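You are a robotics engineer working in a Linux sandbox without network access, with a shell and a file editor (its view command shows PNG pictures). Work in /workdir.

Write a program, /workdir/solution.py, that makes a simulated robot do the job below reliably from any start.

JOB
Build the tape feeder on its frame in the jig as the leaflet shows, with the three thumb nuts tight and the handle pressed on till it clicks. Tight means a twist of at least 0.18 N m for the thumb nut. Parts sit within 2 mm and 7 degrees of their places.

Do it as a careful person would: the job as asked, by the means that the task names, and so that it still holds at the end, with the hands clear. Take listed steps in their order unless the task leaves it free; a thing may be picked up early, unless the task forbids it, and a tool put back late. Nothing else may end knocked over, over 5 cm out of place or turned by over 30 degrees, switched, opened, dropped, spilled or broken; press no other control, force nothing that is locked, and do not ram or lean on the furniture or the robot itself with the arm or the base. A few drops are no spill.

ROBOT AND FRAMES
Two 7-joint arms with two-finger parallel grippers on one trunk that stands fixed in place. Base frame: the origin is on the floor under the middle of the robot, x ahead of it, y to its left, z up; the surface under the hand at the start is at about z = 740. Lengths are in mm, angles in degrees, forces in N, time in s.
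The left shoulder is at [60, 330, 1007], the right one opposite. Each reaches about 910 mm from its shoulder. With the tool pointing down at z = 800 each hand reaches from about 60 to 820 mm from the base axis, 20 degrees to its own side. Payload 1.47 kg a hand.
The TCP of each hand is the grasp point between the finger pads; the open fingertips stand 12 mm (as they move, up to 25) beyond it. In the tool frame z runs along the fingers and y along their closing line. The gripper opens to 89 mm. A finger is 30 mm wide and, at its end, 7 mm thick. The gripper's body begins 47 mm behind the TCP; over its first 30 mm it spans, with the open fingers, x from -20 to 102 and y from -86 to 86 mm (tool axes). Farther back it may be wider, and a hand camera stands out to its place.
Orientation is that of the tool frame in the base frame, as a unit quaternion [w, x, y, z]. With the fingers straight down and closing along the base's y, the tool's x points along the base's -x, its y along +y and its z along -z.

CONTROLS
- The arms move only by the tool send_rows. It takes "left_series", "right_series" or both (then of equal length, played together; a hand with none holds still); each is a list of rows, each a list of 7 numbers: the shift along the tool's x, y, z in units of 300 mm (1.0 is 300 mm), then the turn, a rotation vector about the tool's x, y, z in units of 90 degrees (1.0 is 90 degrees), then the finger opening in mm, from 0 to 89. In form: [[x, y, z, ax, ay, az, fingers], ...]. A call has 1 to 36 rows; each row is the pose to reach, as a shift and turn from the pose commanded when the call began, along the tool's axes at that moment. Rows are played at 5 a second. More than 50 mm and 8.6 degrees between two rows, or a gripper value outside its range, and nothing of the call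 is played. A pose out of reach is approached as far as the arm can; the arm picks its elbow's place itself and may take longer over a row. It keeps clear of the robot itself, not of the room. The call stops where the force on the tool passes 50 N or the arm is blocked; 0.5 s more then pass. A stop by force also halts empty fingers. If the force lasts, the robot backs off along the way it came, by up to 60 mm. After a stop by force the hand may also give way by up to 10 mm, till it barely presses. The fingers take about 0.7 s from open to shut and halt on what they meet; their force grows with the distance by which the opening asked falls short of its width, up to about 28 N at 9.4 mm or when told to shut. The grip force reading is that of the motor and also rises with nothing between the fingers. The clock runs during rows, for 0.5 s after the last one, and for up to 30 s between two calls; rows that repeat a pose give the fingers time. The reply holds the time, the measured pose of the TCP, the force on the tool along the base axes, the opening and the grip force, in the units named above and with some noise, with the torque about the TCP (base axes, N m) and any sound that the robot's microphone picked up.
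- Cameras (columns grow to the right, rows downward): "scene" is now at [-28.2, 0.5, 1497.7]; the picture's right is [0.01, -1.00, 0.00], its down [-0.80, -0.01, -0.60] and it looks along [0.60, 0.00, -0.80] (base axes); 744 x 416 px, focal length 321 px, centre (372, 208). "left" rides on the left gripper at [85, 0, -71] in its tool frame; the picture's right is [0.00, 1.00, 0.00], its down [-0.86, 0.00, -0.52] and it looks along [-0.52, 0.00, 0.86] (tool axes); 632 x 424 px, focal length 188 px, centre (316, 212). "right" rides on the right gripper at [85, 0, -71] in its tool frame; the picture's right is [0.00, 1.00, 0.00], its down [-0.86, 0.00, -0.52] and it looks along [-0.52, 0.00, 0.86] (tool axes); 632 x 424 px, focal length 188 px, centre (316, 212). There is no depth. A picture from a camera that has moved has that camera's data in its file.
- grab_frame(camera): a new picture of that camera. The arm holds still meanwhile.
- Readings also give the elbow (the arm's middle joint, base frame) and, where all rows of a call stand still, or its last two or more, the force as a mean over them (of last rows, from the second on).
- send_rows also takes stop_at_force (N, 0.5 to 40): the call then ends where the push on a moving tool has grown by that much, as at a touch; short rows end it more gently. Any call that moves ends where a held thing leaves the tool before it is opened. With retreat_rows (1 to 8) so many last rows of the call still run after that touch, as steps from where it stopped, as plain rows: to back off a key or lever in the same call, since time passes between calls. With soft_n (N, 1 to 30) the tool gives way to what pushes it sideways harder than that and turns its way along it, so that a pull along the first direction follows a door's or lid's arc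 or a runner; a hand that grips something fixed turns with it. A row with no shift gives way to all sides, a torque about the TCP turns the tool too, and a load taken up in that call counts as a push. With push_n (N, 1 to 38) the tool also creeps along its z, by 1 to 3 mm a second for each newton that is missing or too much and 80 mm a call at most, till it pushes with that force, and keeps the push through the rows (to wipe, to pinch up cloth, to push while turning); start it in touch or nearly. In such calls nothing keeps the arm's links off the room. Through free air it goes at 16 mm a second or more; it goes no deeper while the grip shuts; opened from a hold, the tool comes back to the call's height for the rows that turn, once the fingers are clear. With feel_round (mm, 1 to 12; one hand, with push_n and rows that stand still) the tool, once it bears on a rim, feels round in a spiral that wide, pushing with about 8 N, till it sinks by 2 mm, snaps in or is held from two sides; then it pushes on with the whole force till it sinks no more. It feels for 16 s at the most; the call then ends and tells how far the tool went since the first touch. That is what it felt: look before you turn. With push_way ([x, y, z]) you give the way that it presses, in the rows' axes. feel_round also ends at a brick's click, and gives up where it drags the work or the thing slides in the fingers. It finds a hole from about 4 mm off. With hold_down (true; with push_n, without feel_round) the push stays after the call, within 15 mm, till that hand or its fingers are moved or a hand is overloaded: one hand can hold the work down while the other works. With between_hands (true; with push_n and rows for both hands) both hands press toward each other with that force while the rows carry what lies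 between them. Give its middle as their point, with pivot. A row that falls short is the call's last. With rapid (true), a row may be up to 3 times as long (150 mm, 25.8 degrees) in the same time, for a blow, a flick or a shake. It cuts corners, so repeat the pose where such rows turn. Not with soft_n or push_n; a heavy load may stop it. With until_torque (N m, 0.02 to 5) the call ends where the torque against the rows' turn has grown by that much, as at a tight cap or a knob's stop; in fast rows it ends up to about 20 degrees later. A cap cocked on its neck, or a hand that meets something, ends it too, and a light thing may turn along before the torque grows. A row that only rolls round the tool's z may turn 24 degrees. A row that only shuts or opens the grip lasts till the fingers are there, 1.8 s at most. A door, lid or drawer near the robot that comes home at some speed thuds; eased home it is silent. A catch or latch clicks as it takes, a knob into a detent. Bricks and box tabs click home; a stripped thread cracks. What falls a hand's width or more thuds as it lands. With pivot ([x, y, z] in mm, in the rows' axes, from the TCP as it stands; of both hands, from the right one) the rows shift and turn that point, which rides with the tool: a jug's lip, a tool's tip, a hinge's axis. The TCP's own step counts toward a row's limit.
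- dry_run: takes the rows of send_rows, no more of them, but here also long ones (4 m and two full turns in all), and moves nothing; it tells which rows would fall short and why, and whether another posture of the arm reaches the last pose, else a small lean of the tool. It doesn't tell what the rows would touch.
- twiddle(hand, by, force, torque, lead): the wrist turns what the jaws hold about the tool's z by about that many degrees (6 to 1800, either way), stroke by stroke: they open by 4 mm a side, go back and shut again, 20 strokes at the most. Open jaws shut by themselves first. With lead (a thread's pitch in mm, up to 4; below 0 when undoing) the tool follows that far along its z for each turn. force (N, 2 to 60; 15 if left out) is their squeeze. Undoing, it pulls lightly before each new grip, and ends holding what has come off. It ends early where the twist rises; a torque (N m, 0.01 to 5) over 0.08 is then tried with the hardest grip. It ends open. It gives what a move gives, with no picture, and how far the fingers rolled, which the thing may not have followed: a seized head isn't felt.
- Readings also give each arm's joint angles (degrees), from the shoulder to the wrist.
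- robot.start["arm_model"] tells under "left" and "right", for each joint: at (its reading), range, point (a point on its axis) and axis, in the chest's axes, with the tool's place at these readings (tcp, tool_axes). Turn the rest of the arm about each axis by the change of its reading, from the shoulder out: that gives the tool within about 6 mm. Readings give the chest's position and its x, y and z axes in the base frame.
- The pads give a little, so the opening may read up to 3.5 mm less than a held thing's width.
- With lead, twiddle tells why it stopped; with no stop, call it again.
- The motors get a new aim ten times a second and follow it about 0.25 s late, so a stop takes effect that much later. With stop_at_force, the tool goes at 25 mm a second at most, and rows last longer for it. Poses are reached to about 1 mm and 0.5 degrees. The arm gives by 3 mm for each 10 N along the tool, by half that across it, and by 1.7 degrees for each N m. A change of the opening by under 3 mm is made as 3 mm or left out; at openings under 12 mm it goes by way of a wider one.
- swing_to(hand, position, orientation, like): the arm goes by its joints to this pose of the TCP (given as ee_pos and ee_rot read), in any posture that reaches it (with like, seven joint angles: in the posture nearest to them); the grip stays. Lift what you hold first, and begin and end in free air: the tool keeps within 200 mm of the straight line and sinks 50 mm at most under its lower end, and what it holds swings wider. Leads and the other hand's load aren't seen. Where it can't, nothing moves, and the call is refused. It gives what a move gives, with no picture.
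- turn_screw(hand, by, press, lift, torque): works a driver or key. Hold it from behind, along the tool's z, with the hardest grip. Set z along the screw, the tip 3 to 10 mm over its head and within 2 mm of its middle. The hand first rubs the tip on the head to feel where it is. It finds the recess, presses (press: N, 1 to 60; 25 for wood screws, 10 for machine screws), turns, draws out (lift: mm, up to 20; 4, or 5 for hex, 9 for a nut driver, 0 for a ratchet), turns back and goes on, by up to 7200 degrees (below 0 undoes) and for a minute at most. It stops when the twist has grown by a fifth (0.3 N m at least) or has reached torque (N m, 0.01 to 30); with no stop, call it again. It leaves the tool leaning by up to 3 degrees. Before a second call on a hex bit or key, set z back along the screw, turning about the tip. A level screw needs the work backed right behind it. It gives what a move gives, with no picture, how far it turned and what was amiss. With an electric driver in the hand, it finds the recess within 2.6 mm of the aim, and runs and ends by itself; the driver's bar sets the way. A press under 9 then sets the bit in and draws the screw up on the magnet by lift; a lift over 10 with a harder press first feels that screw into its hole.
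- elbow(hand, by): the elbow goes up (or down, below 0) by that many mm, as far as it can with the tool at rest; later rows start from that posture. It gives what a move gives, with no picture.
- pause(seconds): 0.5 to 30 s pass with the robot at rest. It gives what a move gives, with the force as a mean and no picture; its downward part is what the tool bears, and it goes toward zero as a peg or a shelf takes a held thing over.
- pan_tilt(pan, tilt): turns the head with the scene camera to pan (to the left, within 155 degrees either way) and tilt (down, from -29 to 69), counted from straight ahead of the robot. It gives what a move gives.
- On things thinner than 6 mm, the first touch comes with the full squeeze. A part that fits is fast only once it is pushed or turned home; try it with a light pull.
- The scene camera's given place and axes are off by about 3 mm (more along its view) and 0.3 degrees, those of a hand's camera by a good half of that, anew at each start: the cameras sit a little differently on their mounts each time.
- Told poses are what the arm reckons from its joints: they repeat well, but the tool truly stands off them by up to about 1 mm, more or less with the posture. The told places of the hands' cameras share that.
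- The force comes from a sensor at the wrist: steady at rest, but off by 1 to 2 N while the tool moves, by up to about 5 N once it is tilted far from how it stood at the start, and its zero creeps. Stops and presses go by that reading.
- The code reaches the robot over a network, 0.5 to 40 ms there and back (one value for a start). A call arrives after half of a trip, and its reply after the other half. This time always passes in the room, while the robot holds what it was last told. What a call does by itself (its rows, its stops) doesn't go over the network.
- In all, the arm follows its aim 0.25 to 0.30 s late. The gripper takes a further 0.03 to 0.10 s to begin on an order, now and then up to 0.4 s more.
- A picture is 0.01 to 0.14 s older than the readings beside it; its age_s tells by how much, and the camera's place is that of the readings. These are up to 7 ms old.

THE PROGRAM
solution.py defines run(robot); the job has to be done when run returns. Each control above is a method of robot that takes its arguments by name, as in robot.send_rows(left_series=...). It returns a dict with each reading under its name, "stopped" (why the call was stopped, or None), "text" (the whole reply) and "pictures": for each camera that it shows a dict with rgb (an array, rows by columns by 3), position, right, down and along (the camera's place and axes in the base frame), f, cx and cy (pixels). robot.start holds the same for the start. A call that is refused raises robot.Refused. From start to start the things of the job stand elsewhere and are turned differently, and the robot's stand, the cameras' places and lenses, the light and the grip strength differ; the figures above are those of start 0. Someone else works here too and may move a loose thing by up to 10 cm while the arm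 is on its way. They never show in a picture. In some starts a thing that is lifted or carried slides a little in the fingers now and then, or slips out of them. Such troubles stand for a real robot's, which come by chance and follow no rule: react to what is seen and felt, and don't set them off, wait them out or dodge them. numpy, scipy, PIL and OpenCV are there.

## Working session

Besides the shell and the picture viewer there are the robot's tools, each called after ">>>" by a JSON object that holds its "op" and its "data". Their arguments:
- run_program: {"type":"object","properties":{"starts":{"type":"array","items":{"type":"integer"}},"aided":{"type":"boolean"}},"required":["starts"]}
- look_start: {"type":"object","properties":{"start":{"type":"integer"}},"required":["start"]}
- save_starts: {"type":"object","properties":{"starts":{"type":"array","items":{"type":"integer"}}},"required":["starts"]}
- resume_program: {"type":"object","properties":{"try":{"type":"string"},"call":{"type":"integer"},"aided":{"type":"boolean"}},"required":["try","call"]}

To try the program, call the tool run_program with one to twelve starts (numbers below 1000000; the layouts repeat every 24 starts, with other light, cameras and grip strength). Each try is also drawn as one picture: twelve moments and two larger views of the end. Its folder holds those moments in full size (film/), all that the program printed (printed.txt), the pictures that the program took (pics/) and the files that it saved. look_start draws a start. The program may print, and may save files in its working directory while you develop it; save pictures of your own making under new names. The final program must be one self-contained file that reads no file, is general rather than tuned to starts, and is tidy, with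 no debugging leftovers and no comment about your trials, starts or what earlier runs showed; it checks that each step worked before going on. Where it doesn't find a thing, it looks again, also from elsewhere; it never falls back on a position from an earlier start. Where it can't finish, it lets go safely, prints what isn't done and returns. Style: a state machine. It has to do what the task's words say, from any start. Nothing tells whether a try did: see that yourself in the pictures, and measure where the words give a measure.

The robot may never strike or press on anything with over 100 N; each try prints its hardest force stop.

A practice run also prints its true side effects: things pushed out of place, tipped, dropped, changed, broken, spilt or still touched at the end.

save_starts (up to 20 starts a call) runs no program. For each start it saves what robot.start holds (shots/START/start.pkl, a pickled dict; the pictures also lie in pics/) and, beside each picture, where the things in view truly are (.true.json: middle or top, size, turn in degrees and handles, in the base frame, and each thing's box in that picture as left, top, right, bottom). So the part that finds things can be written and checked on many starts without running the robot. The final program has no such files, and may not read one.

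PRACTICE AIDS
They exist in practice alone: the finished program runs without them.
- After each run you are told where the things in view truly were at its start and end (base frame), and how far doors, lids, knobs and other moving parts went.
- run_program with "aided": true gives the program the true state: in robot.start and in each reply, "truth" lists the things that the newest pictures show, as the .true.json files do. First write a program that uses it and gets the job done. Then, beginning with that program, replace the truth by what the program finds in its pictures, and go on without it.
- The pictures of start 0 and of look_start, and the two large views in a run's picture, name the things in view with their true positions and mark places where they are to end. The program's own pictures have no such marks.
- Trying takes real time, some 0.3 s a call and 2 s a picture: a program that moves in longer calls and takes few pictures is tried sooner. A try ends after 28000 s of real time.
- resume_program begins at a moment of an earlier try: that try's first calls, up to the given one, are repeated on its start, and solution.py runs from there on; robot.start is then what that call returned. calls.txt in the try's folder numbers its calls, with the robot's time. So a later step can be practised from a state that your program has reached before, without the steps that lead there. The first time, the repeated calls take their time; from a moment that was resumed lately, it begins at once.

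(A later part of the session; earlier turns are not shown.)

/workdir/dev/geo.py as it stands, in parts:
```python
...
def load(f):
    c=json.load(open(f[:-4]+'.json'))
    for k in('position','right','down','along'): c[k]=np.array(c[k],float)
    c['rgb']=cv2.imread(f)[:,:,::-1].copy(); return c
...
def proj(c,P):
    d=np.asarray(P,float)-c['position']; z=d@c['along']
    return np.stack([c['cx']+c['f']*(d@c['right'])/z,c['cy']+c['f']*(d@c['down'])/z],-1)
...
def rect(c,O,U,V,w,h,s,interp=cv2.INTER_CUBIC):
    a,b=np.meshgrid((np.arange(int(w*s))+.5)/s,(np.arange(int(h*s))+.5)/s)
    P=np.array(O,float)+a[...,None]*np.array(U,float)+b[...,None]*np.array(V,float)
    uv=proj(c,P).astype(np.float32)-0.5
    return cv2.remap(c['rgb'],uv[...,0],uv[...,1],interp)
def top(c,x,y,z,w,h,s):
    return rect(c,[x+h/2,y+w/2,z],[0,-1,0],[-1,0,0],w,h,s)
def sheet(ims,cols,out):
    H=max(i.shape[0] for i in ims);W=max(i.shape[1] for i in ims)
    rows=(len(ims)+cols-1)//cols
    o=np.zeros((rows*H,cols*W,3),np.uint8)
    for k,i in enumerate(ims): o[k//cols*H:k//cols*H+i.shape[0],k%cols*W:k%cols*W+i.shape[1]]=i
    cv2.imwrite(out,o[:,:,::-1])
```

View /tmp/a.png

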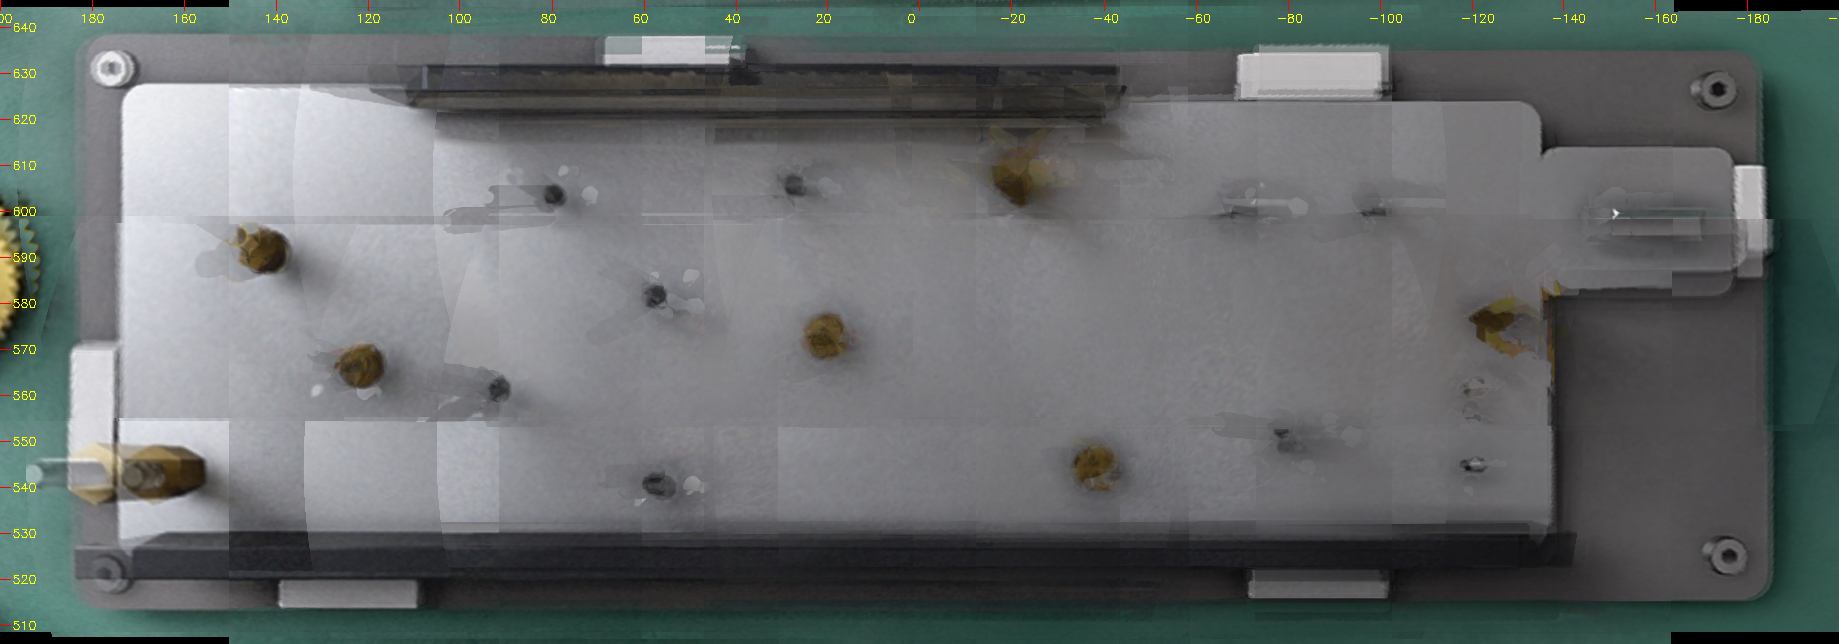

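```bash
cd /workdir/dev; cat > fit.py <<'E'
from geo import *
from scipy.spatial.transform import Rotation as Rot
from scipy.ndimage import map_coordinates
CAM_T=np.array([85.,0,-71.])
def camR(c): return np.stack([c['right'],c['down'],c['along']],1)
def ortho(R):
    u,_,v=np.linalg.svd(R); return u@v
def adj(c,m,d=None):
    R=ortho(camR(c)); p=c['position']+R@m[:3]; R=R@Rot.from_rotvec(np.radians(m[3:])).as_matrix()
    if d is not None: p=p+d[:3]; R=Rot.from_rotvec(np.radians(d[3:])).as_matrix()@R
    o=dict(c); o['position']=p; o['right'],o['down'],o['along']=R.T; return o
def cyl(x,y,r,z0,z1,e='tbs',n=None): return ('c',x,y,r,z0,z1,e,n)
def prism(poly,z0,z1,e='tbs',n=6): return ('p',np.array(poly,float),z0,z1,e,n)
def box(x0,x1,y0,y1,z0,z1,e='tbs',n=6): return prism([(x0,y0),(x1,y0),(x1,y1),(x0,y1)],z0,z1,e,n)
def seg(a,b,n=8): return ('s',np.array(a,float),np.array(b,float),n)
def ngon(x,y,r,a,k): return [(x+r*np.cos(np.radians(a+360*i/k)),y+r*np.sin(np.radians(a+360*i/k))) for i in range(k)]
def samples(prims,eye):
    P=[];T=[];I=[]
    def line(a,b,n,i):
        t=(np.arange(n)+.75)/(n+.5); P.append(a+t[:,None]*(b-a)); T.append(np.tile((b-a)/(np.linalg.norm(b-a)+1e-9),(n,1))); I.extend([i]*n)
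    for i,p in enumerate(prims):
        if p[0]=='c':
            _,x,y,r,z0,z1,e,n=p; n=n or 12
            a0=np.arctan2(eye[1]-y,eye[0]-x)
            for k,z,a in (('t',z1,a0+np.arange(n)*2*np.pi/n),('b',z0,a0+np.linspace(-1.2,1.2,n//2))):
                if k in e:
                    P.append(np.stack([x+r*np.cos(a),y+r*np.sin(a),z+0*a],1)); T.append(np.stack([-np.sin(a),np.cos(a),0*a],1)); I.extend([i]*len(a))
            if 's' in e:
                da=np.arccos(min(1,r/np.hypot(eye[1]-y,eye[0]-x)))
                for a in (a0-da,a0+da):
                    q=[x+r*np.cos(a),y+r*np.sin(a)]; line(np.array(q+[z0]),np.array(q+[z1]),5,i)
        elif p[0]=='p':
            _,poly,z0,z1,e,n=p
            for a,b in zip(poly,np.roll(poly,-1,0)):
                if 't' in e: line(np.append(a,z1),np.append(b,z1),n,i)
                if 'b' in e: line(np.append(a,z0),np.append(b,z0),n,i)
                if 's' in e: line(np.append(a,z0),np.append(a,z1),4,i)
        else: line(p[1],p[2],p[3],i)
    return np.concatenate(P),np.concatenate(T),np.array(I)
def visible(prims,P,eye,eps=.15):
    D=eye-P; ok=np.ones(len(P),bool)
    for p in prims:
        if p[0]=='s': continue
        z0,z1=(p[4],p[5]) if p[0]=='c' else (p[2],p[3])
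        if z1-z0<.3: continue
        lo=np.maximum((z0-P[:,2])/D[:,2],0); hi=(z1-eps-P[:,2])/D[:,2]
        if p[0]=='c':
            q=P[:,:2]-[p[1],p[2]]; t=np.clip(-(q*D[:,:2]).sum(1)/(D[:,:2]**2).sum(1),lo,hi)
            ok&=~((hi>lo)&(np.linalg.norm(q+t[:,None]*D[:,:2],axis=1)<p[3]-eps))
        else:
            for a,b in zip(p[1],np.roll(p[1],-1,0)):
                n=np.array([b[1]-a[1],a[0]-b[0]]);n/=np.linalg.norm(n)
                s=(P[:,:2]-a)@n+eps; v=D[:,:2]@n; v=np.where(abs(v)<1e-9,1e-9,v); t=-s/v
                lo=np.where(v<0,np.maximum(lo,t),lo); hi=np.where(v>0,np.minimum(hi,t),hi)
            ok&=~(hi>lo)
    return ok
def search(img,uv,n,rng,sig=None):
    s=np.arange(-rng-1,rng+1.01,.25); t=np.stack([-n[:,1],n[:,0]],1)
    pr=0
    for k in (-1,0,1):
        q=(uv[:,None]+s[None,:,None]*n[:,None]+k*.8*t[:,None]-.5).astype(np.float32)
        pr=pr+cv2.remap(img,q[...,0],q[...,1],cv2.INTER_CUBIC,borderMode=cv2.BORDER_REPLICATE)/3
    g=np.linalg.norm(pr[:,4:]-pr[:,:-4],axis=2); s=s[2:-2]
    pk=(g[:,1:-1]>=g[:,:-2])&(g[:,1:-1]>=g[:,2:])
    sc=np.where(pk,np.sqrt(g[:,1:-1])*np.exp(-.5*(s[1:-1]/(sig or rng*.8))**2),0)
    k=sc.argmax(1)+1; r=np.arange(len(uv)); a,b,c=g[r,k-1],g[r,k],g[r,k+1]
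    off=s[k]+.25*np.clip(.5*(a-c)/np.minimum(a-2*b+c,-1e-6),-1,1)
    return off,np.where(sc.max(1)>0,b,0)
def okpix(uv): return (uv[:,0]>4)&(uv[:,0]<628)&(uv[:,1]>4)&((uv[:,1]<236)|((uv[:,1]<330)&(abs(uv[:,0]-316)<60))|((uv[:,1]<290)&(abs(uv[:,0]-316)>185)))
def bundle(model,par,free,views,hands,mount,dv,ranges,maxd=230,sd=(.4,.08),pri=5,verbose=True,mpri=(3,.4)):
    names=list(free); nf=len(names); H=sorted(mount); N=nf+6*len(H)+6*len(views); par0=dict(par)
    for rng in ranges:
        A=np.zeros((N,N));g=np.zeros(N);allr=[]
        prims=model(par); pert=[]
        for k in names:
            q=dict(par);q[k]+=.01;pert.append(model(q))
        for vi,(c,h) in enumerate(zip(views,hands)):
            ca=adj(c,mount[h],dv[vi]); eye=ca['position']
            P,T,I=samples(prims,eye); uv=proj(ca,P)
            m=visible(prims,P,eye)&okpix(uv)&((P-eye)@ca['along']>20)&(np.linalg.norm(P-eye,axis=1)<maxd)
            if m.sum()<4: continue
            P,T,uv=P[m],T[m],uv[m]; t=proj(ca,P+.1*T)-uv; tl=np.linalg.norm(t,axis=1); t/=tl[:,None]+1e-9; n=np.stack([-t[:,1],t[:,0]],1)
            off,st=search(c['rgb'].astype(np.float32),uv,n,rng)
            w=np.clip(st/30,0,1)**2*(st>7)*(tl>.03)/(1+(off/(.3*rng))**2)/.5**2
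            J=np.zeros((len(P),N))
            for j,pp in enumerate(pert): J[:,j]=((proj(ca,samples(pp,eye)[0][m])-uv)*n).sum(1)/.01
            for j in range(6):
                e=np.zeros(6);e[j]=.01
                J[:,nf+6*H.index(h)+j]=((proj(adj(c,mount[h]+e,dv[vi]),P)-uv)*n).sum(1)/.01
                J[:,nf+6*len(H)+6*vi+j]=((proj(adj(c,mount[h],dv[vi]+e),P)-uv)*n).sum(1)/.01
            A+=J.T@(J*w[:,None]);g+=J.T@(w*off);allr+=list(off[st>15])
        s=np.concatenate([np.full(nf,pri)]+[[mpri[0]]*3+[mpri[1]]*3]*len(H)+[[sd[0]]*3+[sd[1]]*3]*len(views))
        x0=np.concatenate([[par[k]-par0[k] for k in names]]+[mount[h] for h in H]+list(dv))
        A+=np.diag(1/s**2);g-=x0/s**2
        d=np.linalg.solve(A,g)
        for j,k in enumerate(names): par[k]+=d[j]
        for j,h in enumerate(H): mount[h]=mount[h]+d[nf+6*j:nf+6*j+6]
        dv+=d[nf+6*len(H):].reshape(-1,6)
        if verbose: print(rng,len(allr),np.median(np.abs(allr)).round(3))
    return np.sqrt(np.diag(np.linalg.inv(A)))
def overlay(c,prims,box,sc,flip=True):
    P,T,I=samples(prims,c['position']); m=visible(prims,P,c['position'])&((P-c['position'])@c['along']>10)
    im=cv2.resize(np.ascontiguousarray(c['rgb'][box[1]:box[3],box[0]:box[2]]),None,fx=sc,fy=sc,interpolation=cv2.INTER_CUBIC)
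    for u,v in (proj(c,P[m])-box[:2])*sc-.5:
        if abs(u)<5000 and abs(v)<5000: cv2.circle(im,(int(u*16),int(v*16)),16,(255,0,255),-1,cv2.LINE_AA,4)
    return im[::-1,::-1] if flip else im
E
cat > g2.py <<'E'
from fit import *
import pickle,sys
L=pickle.load(open('/workdir/runs/006_start0/log.pkl','rb'))
F=[(h,c) for n,h,c in L if n=='frame']
pins=dict(white=(561,91,770,0),yellow=(566,121,770,757),spro=(591,142,772,762),st1=(581.5,57,763,0),st2=(540.5,57,763,0),r1=(603,79,770,0),r2=(605,27,770,0),
 c1=(573,20,764,757),c2=(545,-38,764,757),lev=(551,-80,766,0),peel=(601,-69,768,0),pinch=(601,-99,768,0),s1=(560,-121,757,0),s2=(543,-121,757,0))
studs=dict(n1=(543,161),n2=(607,-22),n3=(575,-124))
par=dict(zp=751,x0=525,x1=626,y0=-136,y1=174,tx0=582.5,tx1=614,ty=-177,fx0=527,fx1=533,fy0=-132,fy1=168,fz=769,bx0=620,bx1=626,by0=-38,by1=106,bz=769,
 gx0=595,gx1=601,gy0=-168,gy1=-148,gz=765,rp=2,rs=1.5,rb=4.3,rh=5.7,ah=0,zh=773,zs=783.5,rn=2.4,jx0=514,jx1=637,jy0=-186,jy1=183,jz=748)
for k,v in pins.items():
    par.update({k+'x':v[0],k+'y':v[1],k+'z':v[2]-1})
    if v[3]: par[k+'b']=v[3]
for k,v in studs.items(): par.update({k+'x':v[0],k+'y':v[1]})
def model(p):
    z=p['zp'];M=[]
    def S(a,b,zz,n): M.append(seg([*a,zz],[*b,zz],n))
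    S((p['x0']+6,p['y1']),(p['x1']-6,p['y1']),z,16);S((p['x1'],p['y0']+6),(p['x1'],p['y1']-6),z,50)
    S((p['x0']+6,p['y0']),(p['tx0']-3,p['y0']),z,10);S((p['tx0'],p['y0']-4),(p['tx0'],p['ty']+4),z,8);S((p['tx1'],p['y0']-4),(p['tx1'],p['ty']+4),z,8)
    M.append(box(p['fx0'],p['fx1'],p['fy0'],p['fy1'],z,p['fz'],n=40));M.append(box(p['bx0'],p['bx1'],p['by0'],p['by1'],z,p['bz'],n=24))
    M.append(box(p['gx0'],p['gx1'],p['gy0'],p['gy1'],z,p['gz'],n=5))
    for k,v in pins.items():
        x,y=p[k+'x'],p[k+'y']; r=p['rs'] if k in('s1','s2') else p['rp']
        if v[3]: M.append(cyl(x,y,p['rb'],z,p[k+'b']));M.append(cyl(x,y,r,p[k+'b'],p[k+'z'],'s'))
        else: M.append(cyl(x,y,r,z,p[k+'z'],'bs',8))
    for k in studs:
        x,y=p[k+'x'],p[k+'y']; M.append(prism(ngon(x,y,p['rh'],p['ah'],6),z,p['zh'],n=2)); M.append(cyl(x,y,p['rn'],p['zh'],p['zs'],'s'))
    return M
if __name__=='__main__':
    mount={'left':np.zeros(6),'right':np.zeros(6)};dv=np.zeros((len(F),6))
    V=[c for h,c in F];Hs=[h for h,c in F]
    bundle(model,par,[],V,Hs,mount,dv,[6,6,5,4,4],sd=(.1,.02))
    free=[k for k in par if k[0]!='j' and not(k[-1]=='z' and k[:-1] in pins) and k not in('zs','x0')]
    sig=bundle(model,par,free,V,Hs,mount,dv,[5,4,4,3,3,3,2,2,2,1.5,1.5])
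    print({k:round(float(v),2) for k,v in par.items()});print(mount);print(dv.round(2))
    pickle.dump((par,mount,dv),open('frame0.pkl','wb'))
    sheet([overlay(adj(V[i],mount[Hs[i]],dv[i]),model(par),np.array([110,0,520,236]),2.3) for i in (0,8,12,15)],2,'/tmp/a.png')
E
time python3 g2.py
```

```text
6 8847 1.901
6 9028 1.765
5 8724 1.504
4 8172 1.187
4 8173 1.135
5 8678 1.314
4 8634 0.994
4 8787 0.863
3 8511 0.655
3 8553 0.606
3 8603 0.571
2 8214 0.469
2 8254 0.442
2 8269 0.421
1.5 8114 0.37
1.5 8233 0.36
{'zp': 751.78, 'x0': 525.0, 'x1': 626.6, 'y0': -135.89, 'y1': 173.64, 'tx0': 584.51, 'tx1': 616.55, 'ty': -177.0, 'fx0': 528.4, 'fx1': 531.12, 'fy0': -131.93, 'fy1': 166.82, 'fz': 770.16, 'bx0': 621.67, 'bx1': 625.79, 'by0': -38.5, 'by1': 109.14, 'bz': 768.76, 'gx0': 597.5, 'gx1': 602.42, 'gy0': -167.55, 'gy1': -146.38, 'gz': 765.29, 'rp': 2.11, 'rs': 0.75, 'rb': 4.49, 'rh': 5.52, 'ah': -0.92, 'zh': 773.39, 'zs': 783.5, 'rn': 2.21, 'jx0': 514.0, 'jx1': 637.0, 'jy0': -186.0, 'jy1': 183.0, 'jz': 748.0, 'whitex': 561.01, 'whitey': 91.44, 'whitez': 769.0, 'yellowx': 566.23, 'yellowy': 121.15, 'yellowz': 769.0, 'yellowb': 756.59, 'sprox': 590.74, 'sproy': 141.73, 'sproz': 771.0, 'sprob': 762.17, 'st1x': 580.98, 'st1y': 57.3, 'st1z': 762.0, 'st2x': 541.02, 'st2y': 57.17, 'st2z': 762.0, 'r1x': 602.64, 'r1y': 79.7, 'r1z': 769.0, 'r2x': 604.49, 'r2y': 27.68, 'r2z': 769.0, 'c1x': 572.61, 'c1y': 20.75, 'c1z': 763.0, 'c1b': 756.29, 'c2x': 544.61, 'c2y': -37.13, 'c2z': 763.0, 'c2b': 756.29, 'levx': 550.51, 'levy': -77.97, 'levz': 765.0, 'peelx': 600.38, 'peely': -67.96, 'peelz': 767.0, 'pinchx': 600.41, 'pinchy': -97.58, 'pinchz': 767.0, 's1x': 559.08, 's1y': -117.89, 's1z': 756.0, 's2x': 542.69, 's2y': -118.71, 's2z': 756.0, 'n1x': 543.76, 'n1y': 159.72, 'n2x': 607.62, 'n2y':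 -20.13, 'n3x': 576.49, 'n3y': -123.96}
{'left': array([-0.10981742,  1.44281586,  0.16015909,  0.33548699,  0.02793163,
        0.00793648]), 'right': array([ 0.8286818 , -1.96494722, -0.45135732,  0.07107544,  0.10655296,
        0.14717537])}
[[-0.66 -0.81  0.24  0.03 -0.07 -0.07]
 [-0.25 -0.19  0.31  0.02  0.07 -0.03]
 [-0.42  0.05 -0.21  0.04 -0.01 -0.03]
 [ 0.03  0.53 -0.18  0.06  0.02  0.08]
 [-0.29 -0.23  0.09  0.04  0.04 -0.02]
 [-0.13  0.07  0.13 -0.01  0.02  0.03]
 [-0.17  0.22  0.11  0.05 -0.09  0.04]
 [-0.56  0.35 -0.42 -0.02 -0.06 -0.02]
 [-0.66 -0.01 -0.06  0.01 -0.2   0.02]
 [ 0.58  0.35 -1.02 -0.07  0.06  0.11]
 [ 0.29 -0.09  0.16 -0.03  0.   -0.03]
 [ 0.52  0.02  0.31  0.05  0.06  0.03]
 [ 0.56  0.93  0.93 -0.15 -0.14  0.21]
 [ 0.34 -0.36  0.09 -0.01 -0.06 -0.03]
 [ 0.4   0.15 -1.16  0.05 -0.07  0.08]
 [-0.11 -0.52  0.06 -0.12 -0.05 -0.1 ]
 [-0.01 -0.21  0.34 -0.03 -0.04 -0.08]
 [ 0.5  -0.35  0.27  0.05 -0.06 -0.19]]
real	0m36.253s
user	0m57.672s
sys	0m0.164s
```

View /tmp/a.png

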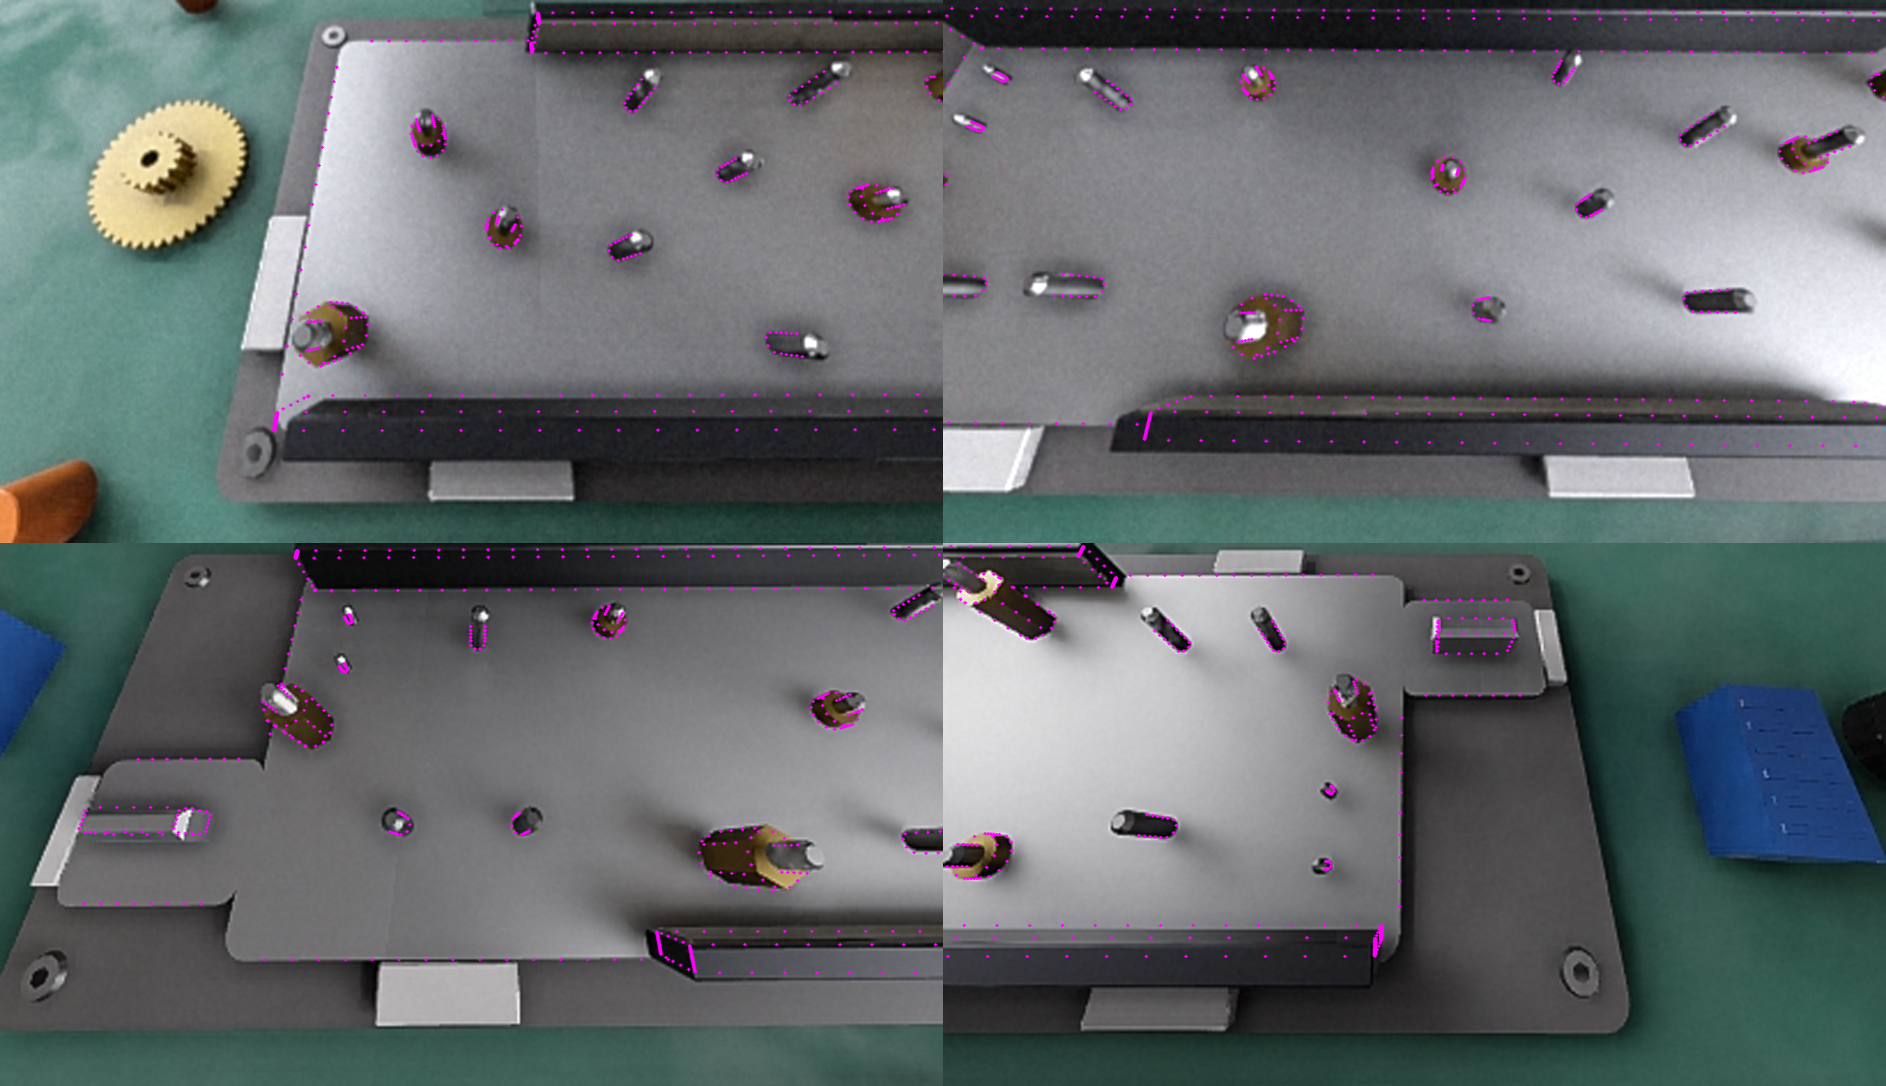

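```bash
cd /workdir/dev; cat > g3.py <<'E'
from g2 import *
import g2
par,mount,dv=pickle.load(open('frame0.pkl','rb'))
def model(p,rails=True,tips=True):
    z=p['zp'];M=[]
    def S(a,b,zz,n): M.append(seg([*a,zz],[*b,zz],n))
    S((p['x0']+6,p['y1']),(p['x1']-6,p['y1']),z,16);S((p['x1'],p['y0']+6),(p['x1'],p['y1']-6),z,50)
    S((p['x0']+6,p['y0']),(p['tx0']-3,p['y0']),z,10);S((p['tx0'],p['y0']-4),(p['tx0'],p['ty']+4),z,8);S((p['tx1'],p['y0']-4),(p['tx1'],p['ty']+4),z,8)
    e='tbs' if rails else ''
    M.append(box(p['fx0'],p['fx1'],p['fy0'],p['fy1'],z,p['fz'],e,n=30));M.append(box(p['bx0'],p['bx1'],p['by0'],p['by1'],z,p['bz'],e,n=20))
    M.append(box(p['gx0'],p['gx1'],p['gy0'],p['gy1'],z,p['gz'],n=5))
    for k,v in pins.items():
        x,y=p[k+'x'],p[k+'y']; r=p['rs'] if k in('s1','s2') else p['rp']
        if v[3]: M.append(cyl(x,y,p['rb'],z,p[k+'b']));M.append(cyl(x,y,r,p[k+'b'],p[k+'z']-1.5,'s'))
        else: M.append(cyl(x,y,r,z,p[k+'z']-1.5,'bs',8))
        if tips: M.append(cyl(x,y,r*.6,p[k+'z'],p[k+'z'],'t',8))
    for k in studs:
        x,y=p[k+'x'],p[k+'y']; M.append(prism(ngon(x,y,p['rh'],0,6),z,p['zh'],n=2)); M.append(cyl(x,y,p['rn'],p['zh'],p['zs']-1.5,'s'))
        if tips: M.append(cyl(x,y,1.6,p['zs'],p['zs'],'t',8))
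    return M
if __name__=='__main__':
    V=[c for h,c in F];Hs=[h for h,c in F]
    par.update(rs=1.5,fx0=526.6,fx1=531.6,fz=772,fy1=164,fy0=-132,bx0=621.6,bx1=626.6,by0=-42,by1=111,bz=772,zs=785)
    free=[k for k in par if k[0]!='j' and not(k[-1]=='z' and k[:-1] in pins) and k not in('zs','x0','ah','ty')]
    m1=lambda p:model(p,False,False)
    bundle(m1,par,[k for k in free if k[0] not in'fb'],V,Hs,mount,dv,[3,2,2,1.5,1.5,1.5])
    m2=lambda p:model(p,True,False)
    bundle(m2,par,free,V,Hs,mount,dv,[2,2,1.5,1.5,1.5])
    print({k:round(float(v),2) for k,v in par.items()});print(mount);print(dv.round(2))
    pickle.dump((par,mount,dv),open('frame1.pkl','wb'))
    # side-on rectification of each pin, for its height
    ims=[]
    for k in list(pins)+list(studs):
        X=np.array([par[k+'x'],par[k+'y']]); C=[adj(V[i],mount[Hs[i]],dv[i]) for i in range(len(V))]
        def sc(c):
            uv=proj(c,[[*X,752],[*X,775]]); d=np.linalg.norm(c['position'][:2]-X)
            return -abs(d-105) if okpix(uv).all() and (np.array([*X,752])-c['position'])@c['along']>40 else -1e9
        c=max(C,key=sc); d=X-c['position'][:2]; d/=np.linalg.norm(d); U=np.array([d[1],-d[0],0])
        im=rect(c,np.array([*X,792])-U*6.5,U,[0,0,-1],13,46,8).copy()
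        for z in range(750,792,2): cv2.line(im,(0,(792-z)*8),(10 if z%10 else 25,(792-z)*8),(255,0,0))
        cv2.putText(im,k,(30,12),0,.5,(255,0,255)); ims.append(im)
    sheet(ims,17,'/tmp/b.png')
    sheet([overlay(adj(V[i],mount[Hs[i]],dv[i]),m2(par),np.array([110,0,520,190]),2.2) for i in (0,15)],2,'/tmp/a.png')
    a=cv2.imread('/tmp/a.png');b=cv2.imread('/tmp/b.png');o=np.zeros((a.shape[0]+b.shape[0],max(a.shape[1],b.shape[1]),3),np.uint8);o[:a.shape[0],:a.shape[1]]=a;o[a.shape[0]:,:b.shape[1]]=b;cv2.imwrite('/tmp/a.png',o)
E
time python3 g3.py
```

```text
3 6050 0.363
2 6001 0.26
2 6006 0.227
1.5 5953 0.211
1.5 5946 0.2
1.5 5940 0.193
2 8423 0.272
2 8694 0.261
1.5 8624 0.215
1.5 8649 0.205
1.5 8669 0.199
{'zp': 751.73, 'x0': 525.0, 'x1': 626.54, 'y0': -135.53, 'y1': 173.53, 'tx0': 584.57, 'tx1': 616.66, 'ty': -177.0, 'fx0': 527.18, 'fx1': 530.72, 'fy0': -131.55, 'fy1': 163.54, 'fz': 772.85, 'bx0': 621.46, 'bx1': 626.43, 'by0': -41.54, 'by1': 111.25, 'bz': 773.2, 'gx0': 597.53, 'gx1': 602.3, 'gy0': -166.78, 'gy1': -145.86, 'gz': 765.75, 'rp': 2.18, 'rs': 1.23, 'rb': 4.49, 'rh': 5.49, 'ah': -0.92, 'zh': 773.43, 'zs': 785.0, 'rn': 2.49, 'jx0': 514.0, 'jx1': 637.0, 'jy0': -186.0, 'jy1': 183.0, 'jz': 748.0, 'whitex': 560.93, 'whitey': 91.66, 'whitez': 769.0, 'yellowx': 566.11, 'yellowy': 121.16, 'yellowz': 769.0, 'yellowb': 756.72, 'sprox': 590.55, 'sproy': 141.74, 'sproz': 771.0, 'sprob': 762.25, 'st1x': 580.91, 'st1y': 57.59, 'st1z': 762.0, 'st2x': 540.95, 'st2y': 57.53, 'st2z': 762.0, 'r1x': 602.54, 'r1y': 79.87, 'r1z': 769.0, 'r2x': 604.55, 'r2y': 27.96, 'r2z': 769.0, 'c1x': 572.62, 'c1y': 21.04, 'c1z': 763.0, 'c1b': 756.39, 'c2x': 544.72, 'c2y': -36.78, 'c2z': 763.0, 'c2b': 756.49, 'levx': 550.73, 'levy': -77.66, 'levz': 765.0, 'peelx': 600.52, 'peely': -67.67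, 'peelz': 767.0, 'pinchx': 600.54, 'pinchy': -97.14, 'pinchz': 767.0, 's1x': 558.48, 's1y': -117.58, 's1z': 756.0, 's2x': 542.34, 's2y': -117.67, 's2z': 756.0, 'n1x': 543.72, 'n1y': 159.56, 'n2x': 607.58, 'n2y': -19.72, 'n3x': 576.69, 'n3y': -123.49}
{'left': array([ 0.12700787,  0.79247875,  0.31051415,  0.03613057, -0.02494575,
       -0.09395423]), 'right': array([ 1.0799099 , -2.25630171, -0.7484021 ,  0.01771967, -0.0332352 ,
        0.11894868])}
[[-0.78 -0.68  0.05  0.03 -0.04 -0.09]
 [-0.4  -0.17  0.16 -0.03 -0.02  0.06]
 [-0.48 -0.16  0.09  0.12 -0.02 -0.09]
 [-0.12  0.67 -0.06  0.02  0.01  0.03]
 [-0.19 -0.06 -0.2   0.03  0.09 -0.  ]
 [-0.32  0.17 -0.04 -0.01 -0.    0.  ]
 [-0.16  0.43  0.28  0.07 -0.04  0.03]
 [-0.26  0.47 -0.33  0.02  0.01  0.05]
 [-0.46  0.26  0.05  0.03 -0.1   0.01]
 [ 0.06 -0.39 -0.54 -0.   -0.04  0.06]
 [ 0.28 -0.2   0.1   0.03 -0.07  0.  ]
 [ 0.45  0.07  0.37 -0.   -0.06 -0.04]
 [ 0.57  0.08  0.41  0.08 -0.05 -0.02]
 [ 0.49 -0.1  -0.11 -0.06 -0.05  0.04]
 [ 0.17 -0.09 -0.13 -0.02 -0.04  0.02]
 [ 0.54 -0.24 -0.34  0.   -0.02  0.01]
 [ 0.28 -0.23  0.   -0.01  0.   -0.01]
 [ 0.32  0.17  0.22  0.03 -0.02 -0.07]]
real	0m29.248s
user	0m49.632s
sys	0m0.108s
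```

View /tmp/a.png

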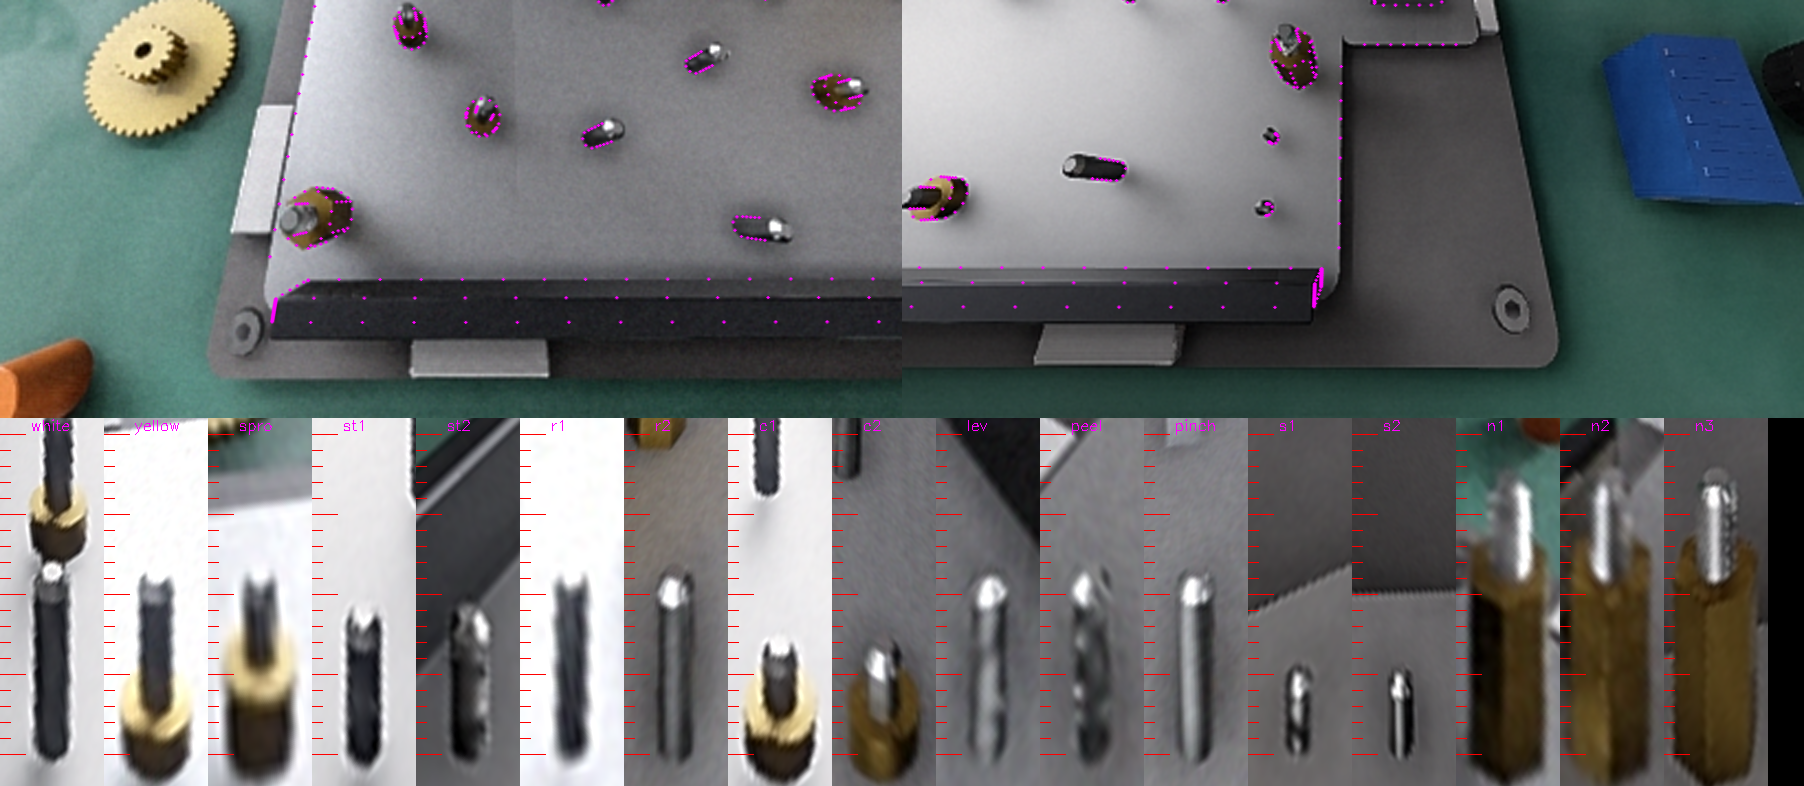

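```bash
cd /workdir/dev; python3 -c "
from geo import *
import pickle
ims=[]
for s in range(24):
    d=pickle.load(open(f'../shots/{s}/start.pkl','rb'));c=d['pictures']['scene']
    im=top(c,650,0,740,1500,1000,.3).copy(); cv2.putText(im,str(s),(5,20),0,.7,(255,0,255),2); ims.append(im)
    print(s,d['left_ee_pos'],d['right_ee_pos'],d['left_joint angles'][6],d['right_joint angles'][6],d['head pan, tilt'],[d['pictures'][k]['f'] for k in d['pictures']],d['left_ee_rot'][1],d['right_ee_rot'][1])
sheet(ims,4,'/tmp/a.png')
"
```

```text
0 [383.1, 259.8, 1085.7] [447.0, -117.0, 1041.8] -159.3 -150.0 [0.4, 53.4] [320.8, 187.8, 187.8] 0.0 -0.001
1 [568.0, 245.0, 1000.6] [365.3, -141.9, 1090.6] -148.2 -139.5 [-10.1, 51.7] [252.0, 187.8, 187.8] 0.001 0.0
2 [442.2, 136.8, 990.2] [468.3, -273.5, 1023.0] -151.5 -144.7 [-8.4, 51.7] [333.0, 187.8, 187.8] 0.0 0.001
3 [374.4, 578.5, 1076.3] [417.8, -199.5, 1034.5] 139.4 -138.7 [-5.2, 53.9] [294.4, 187.8, 187.8] 0.0 0.0
4 [483.1, 226.2, 1002.6] [367.5, -134.8, 1074.7] -145.2 -138.6 [2.2, 51.8] [260.0, 187.8, 187.8] 0.0 0.0
5 [417.7, 198.1, 1026.9] [422.6, -188.3, 1081.9] -154.9 -139.6 [4.6, 52.0] [302.4, 187.8, 187.8] 0.0 0.0
6 [423.1, 188.0, 1056.2] [449.0, -111.2, 1010.1] -148.4 -150.5 [-6.8, 54.1] [248.3, 187.8, 187.8] 0.0 0.0
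7 [559.4, 343.5, 1023.0] [373.4, -117.5, 1087.1] -149.8 -138.5 [5.7, 53.7] [254.8, 187.8, 187.8] -0.001 0.001
8 [413.9, 207.1, 1059.0] [343.3, -613.1, 1089.9] -155.5 133.2 [1.2, 54.3] [326.1, 187.8, 187.8] 0.0 0.0
9 [405.9, 222.5, 1081.6] [455.8, -82.4, 1021.8] -135.6 -148.0 [8.3, 53.1] [276.0, 187.8, 187.8] 0.0 0.001
10 [370.5, 126.0, 1086.0] [413.6, -207.9, 1079.3] -138.7 -139.3 [0.7, 53.5] [287.8, 187.8, 187.8] 0.001 0.0
11 [465.1, 242.0, 994.8] [448.0, -117.2, 1022.3] -149.1 -150.3 [1.6, 52.0] [301.7, 187.8, 187.8] 0.0 0.002
12 [270.5, 670.4, 1039.6] [457.3, -70.8, 995.1] 126.0 -146.8 [6.6, 54.1] [260.4, 187.8, 187.8] -0.001 0.001
13 [429.1, 173.1, 1069.3] [449.9, -108.8, 998.2] -148.8 -150.4 [4.0, 52.8] [261.2, 187.8, 187.8] 0.0 0.0
14 [414.4, 206.3, 1026.9] [438.5, -147.3, 1044.3] -155.3 -141.5 [4.6, 50.9] [277.7, 187.8, 187.8] 0.0 0.001
15 [430.4, 261.0, 1094.4] [381.0, -89.2, 1062.3] -156.1 -141.5 [-1.5, 48.7] [329.8, 187.8, 187.8] 0.0 -0.001
16 [398.7, 235.2, 1079.9] [430.6, -169.4, 1076.4] -157.6 -139.8 [-1.7, 52.4] [335.0, 187.8, 187.8] 0.0 0.0
17 [361.6, 149.9, 1092.7] [376.0, -575.8, 1092.1] -138.5 139.9 [9.1, 52.3] [296.3, 187.8, 187.8] 0.0 0.0
18 [394.5, 242.0, 1049.4] [386.7, -63.7, 1068.7] -134.7 -141.0 [4.9, 52.4] [266.5, 187.8, 187.8] 0.001 0.0
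19 [372.7, 274.7, 1094.1] [369.6, -128.7, 1093.8] -151.1 -139.2 [-3.7, 54.5] [273.8, 187.8, 187.8] 0.0 0.0
20 [407.1, 220.8, 1088.5] [449.6, -110.0, 1043.6] -135.8 -150.1 [8.5, 51.9] [296.2, 187.8, 187.8] 0.001 0.0
21 [437.5, 152.0, 1065.1] [489.4, -213.1, 998.5] -152.2 -136.3 [-1.6, 53.6] [286.0, 187.8, 187.8] 0.0 0.0
22 [320.9, 633.4, 1017.7] [373.4, -118.6, 1084.8] 131.4 -138.5 [-1.5, 49.7] [257.5, 187.8, 187.8] -0.002 0.0
23 [434.9, 158.1, 997.6] [357.9, -157.3, 1086.8] -152.8 -139.7 [-11.4, 48.8] [263.9, 187.8, 187.8] 0.0 0.0
```

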